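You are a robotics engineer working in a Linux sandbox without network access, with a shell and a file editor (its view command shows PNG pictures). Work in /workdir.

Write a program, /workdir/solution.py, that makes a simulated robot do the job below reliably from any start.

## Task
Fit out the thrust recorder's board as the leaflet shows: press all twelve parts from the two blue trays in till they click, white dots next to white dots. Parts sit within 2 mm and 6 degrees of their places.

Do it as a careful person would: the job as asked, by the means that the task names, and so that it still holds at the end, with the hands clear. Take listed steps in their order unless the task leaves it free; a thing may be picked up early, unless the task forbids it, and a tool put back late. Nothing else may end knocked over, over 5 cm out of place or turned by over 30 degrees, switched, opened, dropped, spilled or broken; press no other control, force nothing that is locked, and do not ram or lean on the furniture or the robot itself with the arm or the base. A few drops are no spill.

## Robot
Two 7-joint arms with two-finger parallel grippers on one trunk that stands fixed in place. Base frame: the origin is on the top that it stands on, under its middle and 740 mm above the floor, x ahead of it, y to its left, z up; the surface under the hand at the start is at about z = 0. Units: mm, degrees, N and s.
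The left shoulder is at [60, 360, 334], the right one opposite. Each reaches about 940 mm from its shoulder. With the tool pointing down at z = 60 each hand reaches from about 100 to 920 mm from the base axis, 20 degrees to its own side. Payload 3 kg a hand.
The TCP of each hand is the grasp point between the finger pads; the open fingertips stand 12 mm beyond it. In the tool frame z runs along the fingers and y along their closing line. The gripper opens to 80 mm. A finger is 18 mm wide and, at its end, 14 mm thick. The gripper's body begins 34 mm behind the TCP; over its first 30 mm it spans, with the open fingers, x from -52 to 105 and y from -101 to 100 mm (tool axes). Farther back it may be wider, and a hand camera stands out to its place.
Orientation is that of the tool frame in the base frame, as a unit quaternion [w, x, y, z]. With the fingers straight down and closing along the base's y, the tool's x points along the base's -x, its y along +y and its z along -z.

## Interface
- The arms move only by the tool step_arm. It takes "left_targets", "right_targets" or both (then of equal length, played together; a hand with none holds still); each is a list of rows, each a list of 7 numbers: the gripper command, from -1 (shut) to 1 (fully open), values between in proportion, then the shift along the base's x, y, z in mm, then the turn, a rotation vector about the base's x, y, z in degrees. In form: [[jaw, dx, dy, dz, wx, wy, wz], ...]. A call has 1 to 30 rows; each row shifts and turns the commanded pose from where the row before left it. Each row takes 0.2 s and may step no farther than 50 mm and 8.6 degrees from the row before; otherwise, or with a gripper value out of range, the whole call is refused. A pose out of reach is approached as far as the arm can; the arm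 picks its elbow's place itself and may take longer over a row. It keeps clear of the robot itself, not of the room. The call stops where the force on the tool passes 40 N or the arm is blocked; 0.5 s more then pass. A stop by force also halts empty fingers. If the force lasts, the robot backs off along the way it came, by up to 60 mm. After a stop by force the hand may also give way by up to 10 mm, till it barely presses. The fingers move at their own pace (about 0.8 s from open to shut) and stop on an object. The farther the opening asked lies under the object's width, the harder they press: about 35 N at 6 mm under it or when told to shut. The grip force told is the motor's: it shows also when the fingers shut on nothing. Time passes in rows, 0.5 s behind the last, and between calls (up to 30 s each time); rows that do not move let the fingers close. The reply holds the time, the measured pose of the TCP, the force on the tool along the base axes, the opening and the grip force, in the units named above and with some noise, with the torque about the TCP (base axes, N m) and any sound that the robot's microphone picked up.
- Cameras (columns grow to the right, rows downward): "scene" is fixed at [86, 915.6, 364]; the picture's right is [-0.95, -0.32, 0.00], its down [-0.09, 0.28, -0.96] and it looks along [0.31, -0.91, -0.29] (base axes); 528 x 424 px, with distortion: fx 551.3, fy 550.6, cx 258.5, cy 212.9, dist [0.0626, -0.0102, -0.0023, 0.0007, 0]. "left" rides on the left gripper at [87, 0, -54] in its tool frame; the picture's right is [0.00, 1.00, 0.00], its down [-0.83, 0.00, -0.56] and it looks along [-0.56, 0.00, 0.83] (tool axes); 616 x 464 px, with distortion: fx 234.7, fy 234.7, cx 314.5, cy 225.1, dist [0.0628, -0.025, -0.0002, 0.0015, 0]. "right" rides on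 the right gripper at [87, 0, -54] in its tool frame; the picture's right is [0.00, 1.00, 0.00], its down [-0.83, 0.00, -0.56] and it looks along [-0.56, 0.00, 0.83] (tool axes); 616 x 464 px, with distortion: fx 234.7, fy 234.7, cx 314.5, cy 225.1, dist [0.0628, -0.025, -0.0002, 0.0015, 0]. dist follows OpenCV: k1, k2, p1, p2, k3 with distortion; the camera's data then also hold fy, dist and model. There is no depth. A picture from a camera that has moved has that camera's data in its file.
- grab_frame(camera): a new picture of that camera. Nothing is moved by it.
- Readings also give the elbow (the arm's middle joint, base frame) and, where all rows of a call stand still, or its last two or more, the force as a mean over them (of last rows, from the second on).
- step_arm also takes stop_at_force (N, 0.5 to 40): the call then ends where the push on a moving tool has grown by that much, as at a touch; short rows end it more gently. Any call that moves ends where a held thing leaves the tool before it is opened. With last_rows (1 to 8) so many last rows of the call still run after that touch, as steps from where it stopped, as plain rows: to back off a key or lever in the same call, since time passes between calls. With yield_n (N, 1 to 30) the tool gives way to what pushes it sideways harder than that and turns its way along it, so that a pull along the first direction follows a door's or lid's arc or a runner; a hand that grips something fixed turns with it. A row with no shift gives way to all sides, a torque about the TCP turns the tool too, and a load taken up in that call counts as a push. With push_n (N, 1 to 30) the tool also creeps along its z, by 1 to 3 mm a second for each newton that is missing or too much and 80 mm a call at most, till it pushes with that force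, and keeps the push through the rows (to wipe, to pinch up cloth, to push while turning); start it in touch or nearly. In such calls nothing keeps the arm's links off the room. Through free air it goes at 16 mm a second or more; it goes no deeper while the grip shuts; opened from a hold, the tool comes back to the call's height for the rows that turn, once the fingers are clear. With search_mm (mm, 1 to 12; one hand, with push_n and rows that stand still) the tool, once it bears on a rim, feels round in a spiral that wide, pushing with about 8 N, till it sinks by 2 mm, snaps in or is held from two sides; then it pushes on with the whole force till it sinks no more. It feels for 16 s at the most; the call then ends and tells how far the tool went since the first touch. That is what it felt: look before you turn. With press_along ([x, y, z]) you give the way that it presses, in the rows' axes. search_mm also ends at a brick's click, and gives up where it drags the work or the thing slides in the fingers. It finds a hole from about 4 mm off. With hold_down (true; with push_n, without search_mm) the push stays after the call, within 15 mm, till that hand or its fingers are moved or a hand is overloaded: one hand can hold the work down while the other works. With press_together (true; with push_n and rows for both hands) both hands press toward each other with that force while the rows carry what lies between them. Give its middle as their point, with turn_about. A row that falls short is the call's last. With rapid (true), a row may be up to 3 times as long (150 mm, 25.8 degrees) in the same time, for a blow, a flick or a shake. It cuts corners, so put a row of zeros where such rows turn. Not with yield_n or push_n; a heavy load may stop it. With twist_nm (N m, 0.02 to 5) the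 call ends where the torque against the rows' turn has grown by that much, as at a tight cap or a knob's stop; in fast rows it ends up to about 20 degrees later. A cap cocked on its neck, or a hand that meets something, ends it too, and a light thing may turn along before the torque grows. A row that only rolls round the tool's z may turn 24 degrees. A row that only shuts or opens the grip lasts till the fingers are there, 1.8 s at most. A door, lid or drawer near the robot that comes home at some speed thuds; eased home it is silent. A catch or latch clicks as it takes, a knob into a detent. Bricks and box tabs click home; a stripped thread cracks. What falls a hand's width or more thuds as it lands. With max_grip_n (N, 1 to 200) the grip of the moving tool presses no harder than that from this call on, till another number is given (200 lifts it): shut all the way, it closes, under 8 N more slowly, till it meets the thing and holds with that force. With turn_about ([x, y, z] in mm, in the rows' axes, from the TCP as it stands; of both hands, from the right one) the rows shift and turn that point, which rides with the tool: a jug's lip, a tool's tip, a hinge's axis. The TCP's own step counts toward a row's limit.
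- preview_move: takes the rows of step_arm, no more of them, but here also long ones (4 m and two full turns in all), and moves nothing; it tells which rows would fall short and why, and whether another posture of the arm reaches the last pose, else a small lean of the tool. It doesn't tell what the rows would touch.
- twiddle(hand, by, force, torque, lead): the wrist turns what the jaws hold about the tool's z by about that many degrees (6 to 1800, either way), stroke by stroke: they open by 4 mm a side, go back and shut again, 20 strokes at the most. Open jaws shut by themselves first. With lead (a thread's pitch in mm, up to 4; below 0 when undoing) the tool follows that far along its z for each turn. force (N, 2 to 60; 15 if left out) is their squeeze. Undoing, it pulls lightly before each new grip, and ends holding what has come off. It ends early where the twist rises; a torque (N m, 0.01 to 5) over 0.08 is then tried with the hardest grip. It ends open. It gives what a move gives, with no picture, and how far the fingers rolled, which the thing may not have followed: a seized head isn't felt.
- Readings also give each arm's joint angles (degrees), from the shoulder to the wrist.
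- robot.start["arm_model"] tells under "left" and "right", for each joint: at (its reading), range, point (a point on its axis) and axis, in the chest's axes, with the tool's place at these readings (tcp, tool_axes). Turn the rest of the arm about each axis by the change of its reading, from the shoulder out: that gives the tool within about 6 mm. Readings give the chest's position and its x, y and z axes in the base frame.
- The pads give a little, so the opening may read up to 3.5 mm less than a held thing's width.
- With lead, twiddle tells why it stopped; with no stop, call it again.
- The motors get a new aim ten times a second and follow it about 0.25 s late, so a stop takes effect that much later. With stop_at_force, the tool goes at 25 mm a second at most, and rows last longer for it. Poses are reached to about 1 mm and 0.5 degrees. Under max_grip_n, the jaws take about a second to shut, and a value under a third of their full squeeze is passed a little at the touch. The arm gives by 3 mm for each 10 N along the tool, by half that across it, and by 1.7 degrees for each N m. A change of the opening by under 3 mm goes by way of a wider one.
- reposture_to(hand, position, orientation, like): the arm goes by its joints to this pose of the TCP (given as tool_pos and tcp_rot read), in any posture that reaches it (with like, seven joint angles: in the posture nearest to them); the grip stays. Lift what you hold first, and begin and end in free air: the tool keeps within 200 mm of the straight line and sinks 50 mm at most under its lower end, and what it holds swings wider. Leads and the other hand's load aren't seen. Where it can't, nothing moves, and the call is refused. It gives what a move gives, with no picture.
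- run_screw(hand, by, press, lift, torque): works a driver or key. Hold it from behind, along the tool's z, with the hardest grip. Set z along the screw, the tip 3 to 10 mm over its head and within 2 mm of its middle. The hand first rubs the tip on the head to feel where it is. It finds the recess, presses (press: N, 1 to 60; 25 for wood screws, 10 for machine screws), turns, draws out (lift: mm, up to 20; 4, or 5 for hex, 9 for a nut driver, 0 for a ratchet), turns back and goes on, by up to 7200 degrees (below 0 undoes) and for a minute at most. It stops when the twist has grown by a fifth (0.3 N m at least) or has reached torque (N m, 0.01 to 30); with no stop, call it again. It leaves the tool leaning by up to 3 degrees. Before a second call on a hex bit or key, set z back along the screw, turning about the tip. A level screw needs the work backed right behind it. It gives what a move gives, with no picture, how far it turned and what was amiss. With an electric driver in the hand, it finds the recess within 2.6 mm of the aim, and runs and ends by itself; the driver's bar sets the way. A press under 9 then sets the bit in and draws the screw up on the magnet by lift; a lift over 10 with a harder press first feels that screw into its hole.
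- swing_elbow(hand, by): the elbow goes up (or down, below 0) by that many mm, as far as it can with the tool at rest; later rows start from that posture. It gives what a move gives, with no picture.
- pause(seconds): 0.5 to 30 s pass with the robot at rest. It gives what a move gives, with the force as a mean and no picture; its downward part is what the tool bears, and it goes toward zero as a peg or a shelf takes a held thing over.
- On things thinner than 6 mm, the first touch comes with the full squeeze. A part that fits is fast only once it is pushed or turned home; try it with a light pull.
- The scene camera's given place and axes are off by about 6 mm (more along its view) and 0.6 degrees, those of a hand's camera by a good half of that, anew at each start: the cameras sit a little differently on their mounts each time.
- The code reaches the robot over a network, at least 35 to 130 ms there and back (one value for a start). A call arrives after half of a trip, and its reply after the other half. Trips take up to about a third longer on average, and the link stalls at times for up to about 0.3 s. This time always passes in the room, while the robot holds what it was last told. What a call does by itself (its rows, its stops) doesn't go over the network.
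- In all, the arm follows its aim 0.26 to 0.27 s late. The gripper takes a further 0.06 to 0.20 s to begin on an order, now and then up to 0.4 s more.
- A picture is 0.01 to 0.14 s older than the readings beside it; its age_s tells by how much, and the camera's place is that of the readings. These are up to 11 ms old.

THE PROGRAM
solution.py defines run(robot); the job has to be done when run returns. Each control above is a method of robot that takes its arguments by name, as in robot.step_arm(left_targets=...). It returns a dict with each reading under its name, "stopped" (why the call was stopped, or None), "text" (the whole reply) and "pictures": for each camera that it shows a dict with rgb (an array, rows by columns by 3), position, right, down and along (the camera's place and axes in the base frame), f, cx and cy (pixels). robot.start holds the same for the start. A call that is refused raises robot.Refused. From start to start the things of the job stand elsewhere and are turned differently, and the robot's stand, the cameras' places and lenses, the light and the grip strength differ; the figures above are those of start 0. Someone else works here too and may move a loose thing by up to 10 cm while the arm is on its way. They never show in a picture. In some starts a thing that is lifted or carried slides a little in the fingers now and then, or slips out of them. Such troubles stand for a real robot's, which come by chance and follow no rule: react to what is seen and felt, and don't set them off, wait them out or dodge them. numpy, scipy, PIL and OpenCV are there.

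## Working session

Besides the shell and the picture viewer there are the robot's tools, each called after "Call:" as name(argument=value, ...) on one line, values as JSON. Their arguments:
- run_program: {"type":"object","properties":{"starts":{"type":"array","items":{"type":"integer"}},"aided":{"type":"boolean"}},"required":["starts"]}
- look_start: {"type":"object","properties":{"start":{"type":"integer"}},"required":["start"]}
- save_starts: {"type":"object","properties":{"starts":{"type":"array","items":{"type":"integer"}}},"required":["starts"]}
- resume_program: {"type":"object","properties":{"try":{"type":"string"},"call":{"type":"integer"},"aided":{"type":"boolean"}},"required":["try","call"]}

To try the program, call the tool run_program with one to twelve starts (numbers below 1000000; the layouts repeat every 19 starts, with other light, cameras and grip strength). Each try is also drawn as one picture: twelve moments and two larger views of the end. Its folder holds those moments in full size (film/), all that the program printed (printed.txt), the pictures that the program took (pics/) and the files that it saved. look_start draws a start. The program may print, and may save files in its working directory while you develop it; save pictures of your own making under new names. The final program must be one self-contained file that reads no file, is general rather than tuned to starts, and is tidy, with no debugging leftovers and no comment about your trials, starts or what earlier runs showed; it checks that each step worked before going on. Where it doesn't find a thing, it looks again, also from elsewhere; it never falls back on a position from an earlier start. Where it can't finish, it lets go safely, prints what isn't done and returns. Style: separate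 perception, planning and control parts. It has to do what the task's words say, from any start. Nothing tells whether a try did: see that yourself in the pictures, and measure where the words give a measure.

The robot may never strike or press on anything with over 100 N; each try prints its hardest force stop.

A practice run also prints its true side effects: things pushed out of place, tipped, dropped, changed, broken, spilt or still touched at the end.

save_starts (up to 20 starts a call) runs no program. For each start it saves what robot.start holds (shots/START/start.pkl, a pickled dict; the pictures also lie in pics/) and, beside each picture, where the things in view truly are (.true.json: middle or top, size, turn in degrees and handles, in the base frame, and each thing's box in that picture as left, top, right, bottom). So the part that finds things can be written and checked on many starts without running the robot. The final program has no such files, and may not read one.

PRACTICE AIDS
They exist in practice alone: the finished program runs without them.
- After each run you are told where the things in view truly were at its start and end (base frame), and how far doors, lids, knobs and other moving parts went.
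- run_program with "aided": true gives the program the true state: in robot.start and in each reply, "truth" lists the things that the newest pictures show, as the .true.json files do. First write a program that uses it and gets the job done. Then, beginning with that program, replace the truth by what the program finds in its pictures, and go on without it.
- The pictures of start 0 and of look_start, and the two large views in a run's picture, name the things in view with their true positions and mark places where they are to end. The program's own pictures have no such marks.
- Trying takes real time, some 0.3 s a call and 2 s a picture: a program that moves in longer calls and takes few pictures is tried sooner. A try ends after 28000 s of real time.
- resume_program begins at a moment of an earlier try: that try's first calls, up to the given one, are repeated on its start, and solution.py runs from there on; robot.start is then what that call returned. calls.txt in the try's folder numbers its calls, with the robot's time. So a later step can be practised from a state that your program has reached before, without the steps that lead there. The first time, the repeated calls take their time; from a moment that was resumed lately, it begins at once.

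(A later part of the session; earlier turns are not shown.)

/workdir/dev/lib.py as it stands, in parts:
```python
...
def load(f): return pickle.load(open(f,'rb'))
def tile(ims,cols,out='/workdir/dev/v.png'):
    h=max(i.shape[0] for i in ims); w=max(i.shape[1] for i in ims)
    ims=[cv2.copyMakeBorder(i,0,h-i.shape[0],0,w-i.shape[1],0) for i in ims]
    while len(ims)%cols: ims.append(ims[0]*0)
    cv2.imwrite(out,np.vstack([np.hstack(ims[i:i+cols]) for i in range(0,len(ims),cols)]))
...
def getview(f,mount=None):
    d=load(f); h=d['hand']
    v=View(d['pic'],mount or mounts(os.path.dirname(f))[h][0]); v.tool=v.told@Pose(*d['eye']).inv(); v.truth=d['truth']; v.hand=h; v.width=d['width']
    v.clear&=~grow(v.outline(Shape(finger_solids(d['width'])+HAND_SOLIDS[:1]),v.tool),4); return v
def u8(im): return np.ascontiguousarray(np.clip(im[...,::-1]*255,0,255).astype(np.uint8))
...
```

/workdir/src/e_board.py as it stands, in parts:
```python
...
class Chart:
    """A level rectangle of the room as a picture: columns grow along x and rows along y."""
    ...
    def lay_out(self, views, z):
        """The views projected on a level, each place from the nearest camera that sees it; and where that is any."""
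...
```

View /workdir/start0/pics/000_left.png

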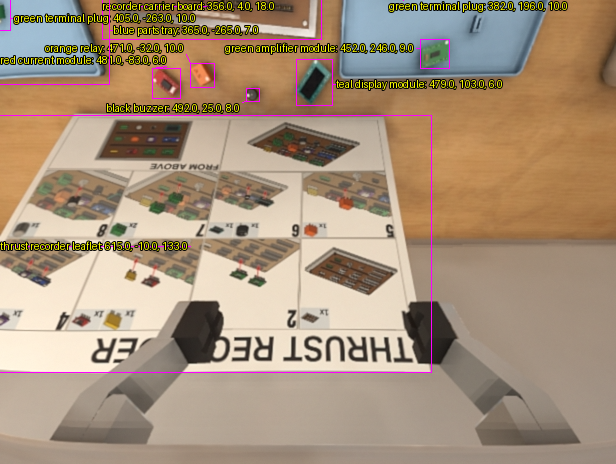

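```bash
cd /workdir/dev && export OMP_NUM_THREADS=1 OPENBLAS_NUM_THREADS=1 && cat > t_sv.py <<'E'
from lib import *
run=glob.glob('../runs/0*_start'+sys.argv[1])[-1]
ims=[u8(getview(f'{run}/survey_{h}_{i}.pkl').rgb)[::-1,::-1] for h,i in (('left',2),('left',1),('left',0),('right',0),('right',1),('right',2))]
tile(ims,3)
E
python3 t_sv.py 23; cat col2.py
```

```text
from lib import *
F=load('closefits.pkl'); S={}
def light(im):
    r,g,b=np.moveaxis(im+1e-3,-1,0)
    w=(r/g>1.17)&(r/g<1.55)&(b/g<.8)&(b/g>.5); t=(b/r>1.25)&(b/r<1.9)&(g/r>1.12)&(b>1.04*g)
    return np.percentile(np.r_[g[w]/.5,g[t]/.68],65),w,t
for run,n,fs,t,p,R in F:
    if t['tilt']>20 and n!='terminal' and run=='29': continue
    for f in fs:
        q=Patch(getview(f),KN[n].shape,Pose(p,R),16); L,w,tr=light(q.image[q.clear]); im=q.image/L
        c=q.draw(Pose(p,R)); mats=np.array(['']+q.shape.materials)[c]
        for m in set(q.shape.materials):
            k=mats==m; k=(cv2.erode(k.astype(np.uint8),np.ones((3,3)))>0) if m not in('gold',) else k
            S.setdefault(m,[]).append(im[k&q.clear])
        bg=im[~grow(c>0,2)&q.clear]; S.setdefault('tray' if False else 'bg',[]).append(bg[::3])
bg=np.vstack(S.pop('bg')); S['tray']=[bg[bg[:,2]>bg[:,0]*1.1]]; S['wood']=[bg[bg[:,2]<bg[:,0]*.75]]; print('other',1-(len(S['tray'][0])+len(S['wood'][0]))/len(bg))
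pickle.dump({m:np.vstack(v) for m,v in S.items()},open('colours.pkl','wb'))
from scipy.optimize import minimize
for m,v in S.items():
    d=np.vstack(v); d=d[np.random.RandomState(0).permutation(len(d))[:5000]]
    def nll(x): return -np.log(Paint(x[:3],*abs(x[3:])).likelihood(d)+.03).mean()
    r=minimize(nll,np.r_[np.median(d,0),.25,.05,.07],method='Powell')
    print(m,len(np.vstack(v)),r.x[:3],abs(r.x[3:]).round(3).tolist(),round(r.fun,2),'lum',np.percentile(d.mean(1),[2,15,50,85,98]))
```

View /workdir/dev/v.png

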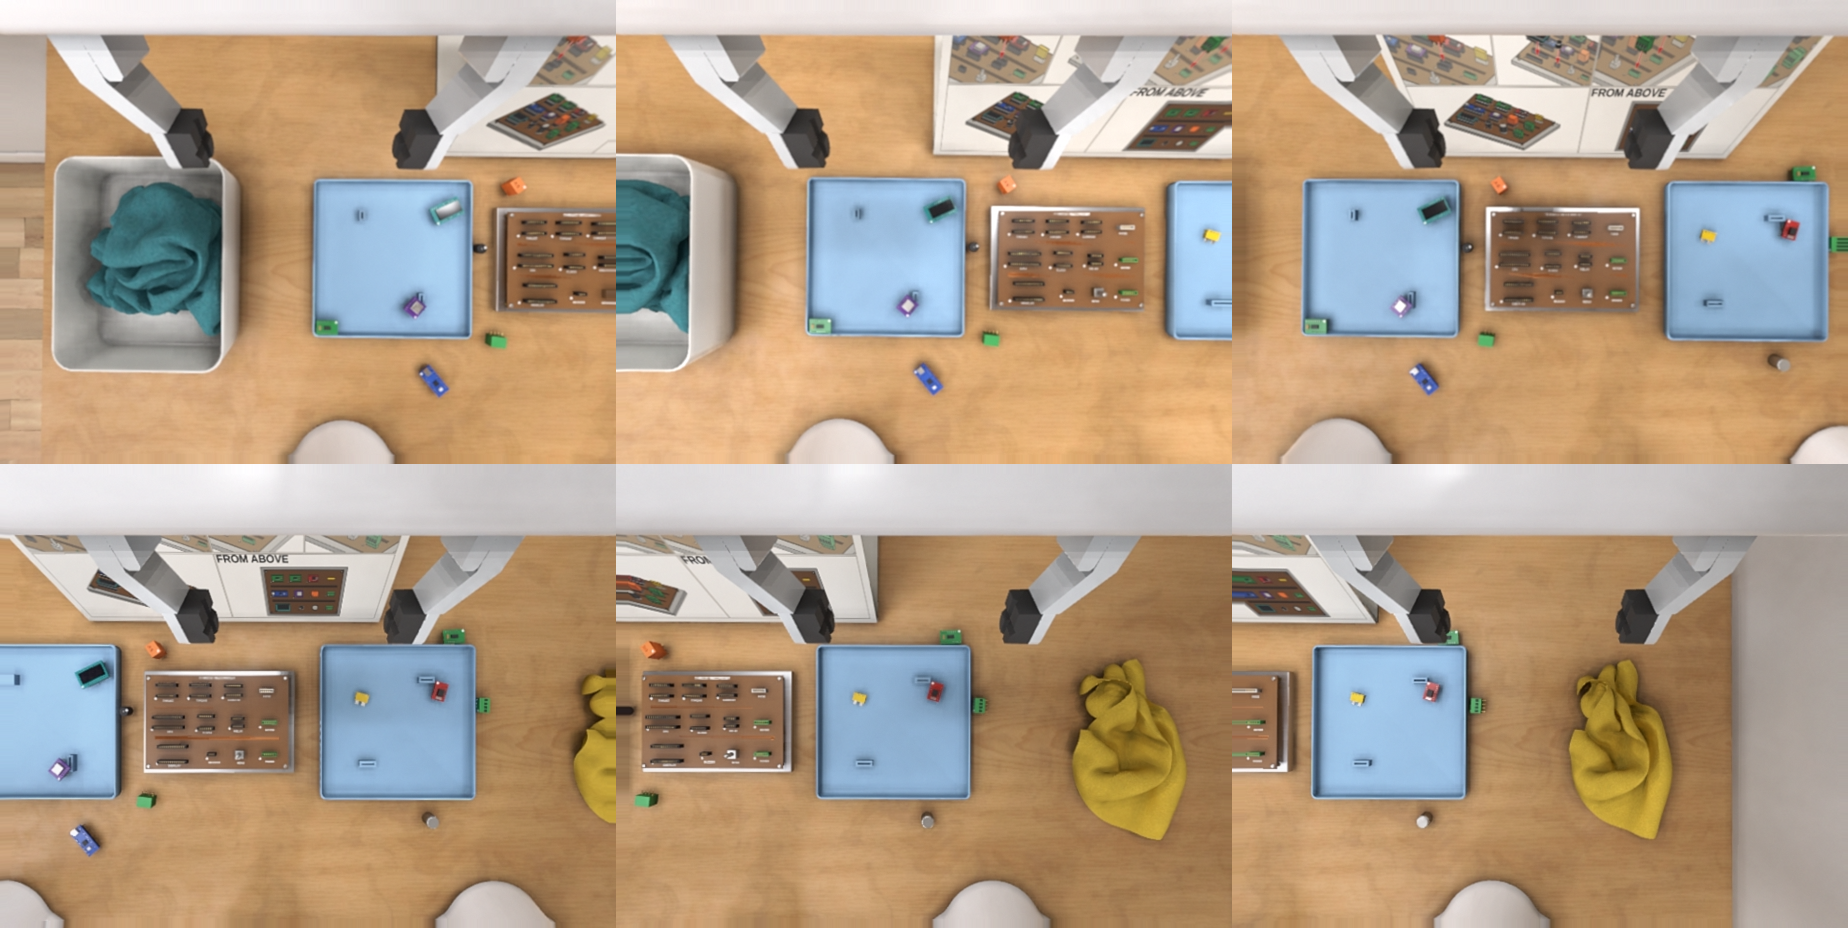

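```bash
cd /workdir/dev && grep -E "^==|leaflet|tub|carrier" tab.txt | sed 's/scene.*//; s/  */ /g' | awk '/^==/{printf "\n%s ",$0; next}{printf "| %s %s %s %s %s %s ",$2,$3,$4,$5,$6,$10}' ; cat > t_s2.py <<'E'
from lib import *
ims=[]
for s in sys.argv[1:]:
    d=load(f'../shots/{s}/start.pkl'); ims+=[cv2.resize(d['pictures']['scene']['rgb'][...,::-1],(578,464)),np.ascontiguousarray(d['pictures']['right']['rgb'][::-1,::-1,::-1])]
tile(ims,4)
E
python3 t_s2.py 18 0 7 12
```

```text
== start 0 L [546.2, 105.2, 309.3] R [552.2, -402.7, 261.8]  | carrier board [356.0, 4.0, 18.0] -94.0 | recorder leaflet [615.0, -10.0, 133.0] -90.0 
== start 1 L [552.1, 92.8, 301.8] R [496.8, -452.2, 248.6]  | carrier board [338.0, -80.0, 18.0] -3.0 | recorder leaflet [611.0, -32.0, 133.0] -91.0 
== start 2 L [623.7, 241.7, 296.6] R [593.9, -308.9, 273.4]  | carrier board [354.0, 6.0, 18.0] -91.0 | recorder leaflet [615.0, -10.0, 133.0] -90.0 
== start 3 L [485.1, -7.6, 269.1] R [415.8, -475.4, 345.3]  | carrier board [338.0, -72.0, 18.0] -84.0 | recorder leaflet [560.0, -58.0, 133.0] -89.0 
== start 4 L [593.7, 146.1, 245.2] R [573.6, -317.1, 349.0]  | carrier board [365.0, 40.0, 18.0] -90.0 | recorder leaflet [606.0, 19.0, 133.0] -90.0 
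== start 5 L [551.8, -13.4, 253.8] R [454.7, -524.9, 351.5]  | carrier board [378.0, -159.0, 18.0] -69.0 | recorder leaflet [602.0, -140.0, 133.0] -89.0 
== start 6 L [556.1, 64.2, 303.8] R [549.3, -428.3, 262.8]  | carrier board [258.0, 40.0, 18.0] -92.0 | recorder leaflet [515.0, 40.0, 133.0] -90.0 
== start 7 L [484.9, 12.8, 259.4] R [426.0, -421.3, 350.3]  | carrier board [351.0, -65.0, 18.0] -86.0 | recorder leaflet [611.0, -67.0, 133.0] -91.0 
== start 8 L [556.9, -57.2, 255.6] R [425.2, -521.4, 257.8]  | carrier board [362.0, -73.0, 18.0] -94.0 | recorder leaflet [563.0, -96.0, 133.0] -92.0 
== start 9 L [634.8, 158.2, 276.3] R [538.4, -312.5, 252.5]  | carrier board [324.0, 48.0, 18.0] -93.0 | recorder leaflet [558.0, 70.0, 133.0] -92.0 
== start 10 L [556.3, 146.4, 323.9] R [511.6, -307.4, 346.8]  | carrier board [392.0, -9.0, 18.0] -87.0 | recorder leaflet [615.0, 25.0, 133.0] -92.0 
== start 11 L [628.5, 239.9, 274.7] R [635.7, -272.8, 301.3]  | carrier board [313.0, 88.0, 18.0] -92.0 | recorder leaflet [562.0, 87.0, 133.0] -89.0 
== start 12 L [633.7, -88.6, 254.1] R [459.7, -460.2, 261.4]  | carrier board [379.0, -60.0, 18.0] -87.0 | recorder leaflet [615.0, -60.0, 133.0] -90.0 
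== start 13 L [575.1, 88.1, 297.7] R [404.5, -442.8, 342.3]  | carrier board [326.0, -45.0, 18.0] -89.0 | recorder leaflet [565.0, -60.0, 133.0] -90.0 
== start 14 L [584.0, 352.4, 308.9] R [512.5, -161.8, 269.6]  | carrier board [365.0, 90.0, 18.0] -90.0 | recorder leaflet [606.0, 79.0, 133.0] -90.0 
== start 15 L [602.5, 182.7, 256.8] R [527.7, -231.8, 328.9]  | carrier board [362.0, 103.0, 18.0] -6.0 | recorder leaflet [615.0, 140.0, 133.0] -90.0 
== start 16 L [492.3, 228.1, 257.9] R [509.8, -199.8, 266.2]  | carrier board [306.0, 101.0, 18.0] -87.0 | recorder leaflet [567.0, 77.0, 133.0] -89.0 
== start 17 L [600.7, 52.8, 320.9] R [417.3, -476.5, 351.3]  | carrier board [292.0, -79.0, 18.0] -159.0 | recorder leaflet [565.0, -60.0, 133.0] -90.0 
== start 18 L [426.1, 492.6, 300.4] R [580.8, 87.3, 262.4]  | carrier board [394.0, 240.0, 18.0] -106.0 | recorder leaflet [615.0, 240.0, 133.0] -90.0 
```

View /workdir/dev/v.png

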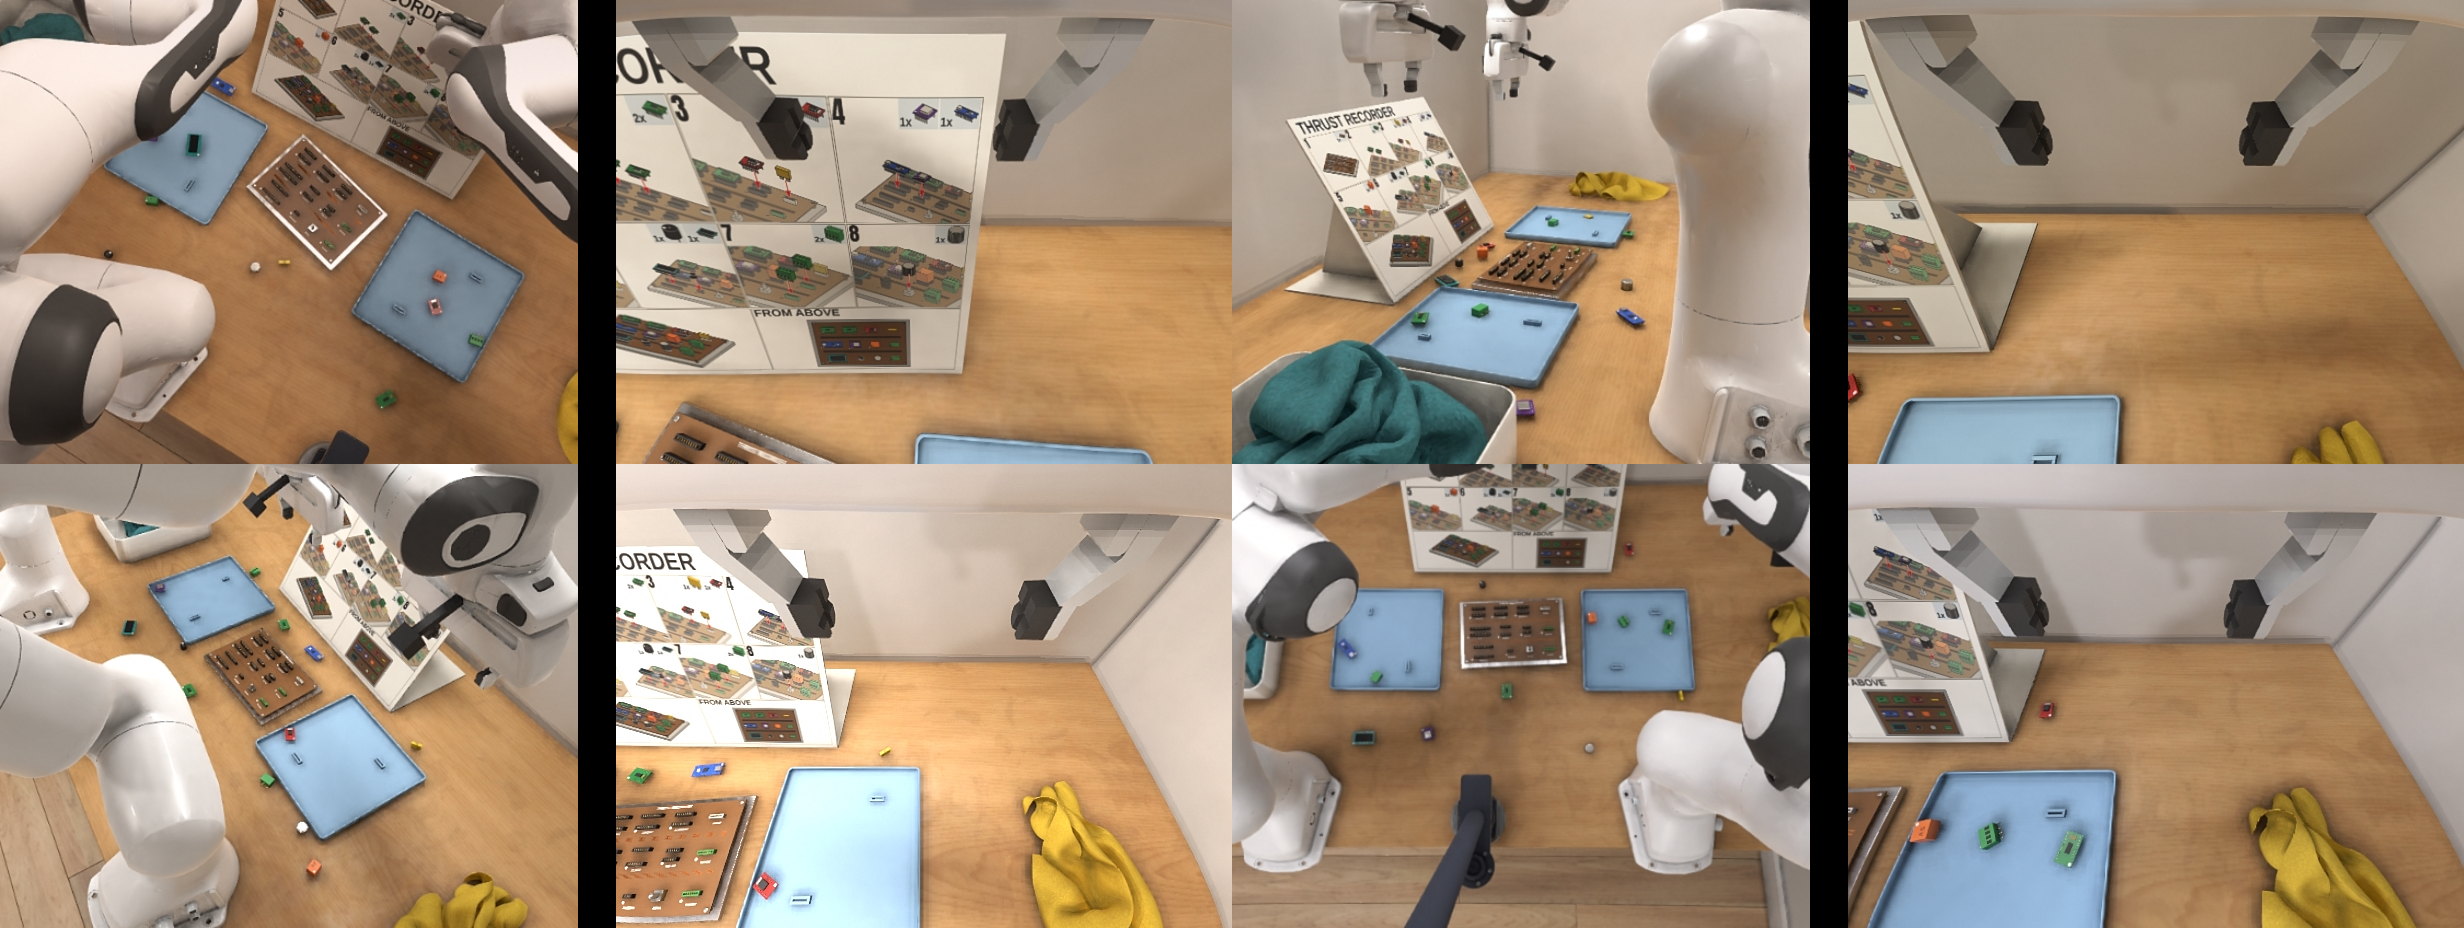

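```bash
cd /workdir/dev && export OMP_NUM_THREADS=1 OPENBLAS_NUM_THREADS=1 && cat > t_h.py <<'E'
from lib import *
ims=[]
for s in ('20','21','29'):
    run=f'../runs/013_start{s}'
    vs=[getview(f'{run}/survey_{h}_{i}.pkl') for h in('left','right') for i in range(3)]
    c=Chart([20,-800],[700,800],1.5); im,k=c.lay_out(vs,6); ims.append(np.ascontiguousarray(u8(im).transpose(1,0,2)[::-1,::-1]))
tile(ims,1)
E
python3 t_h.py
```

```text
(no output)
```

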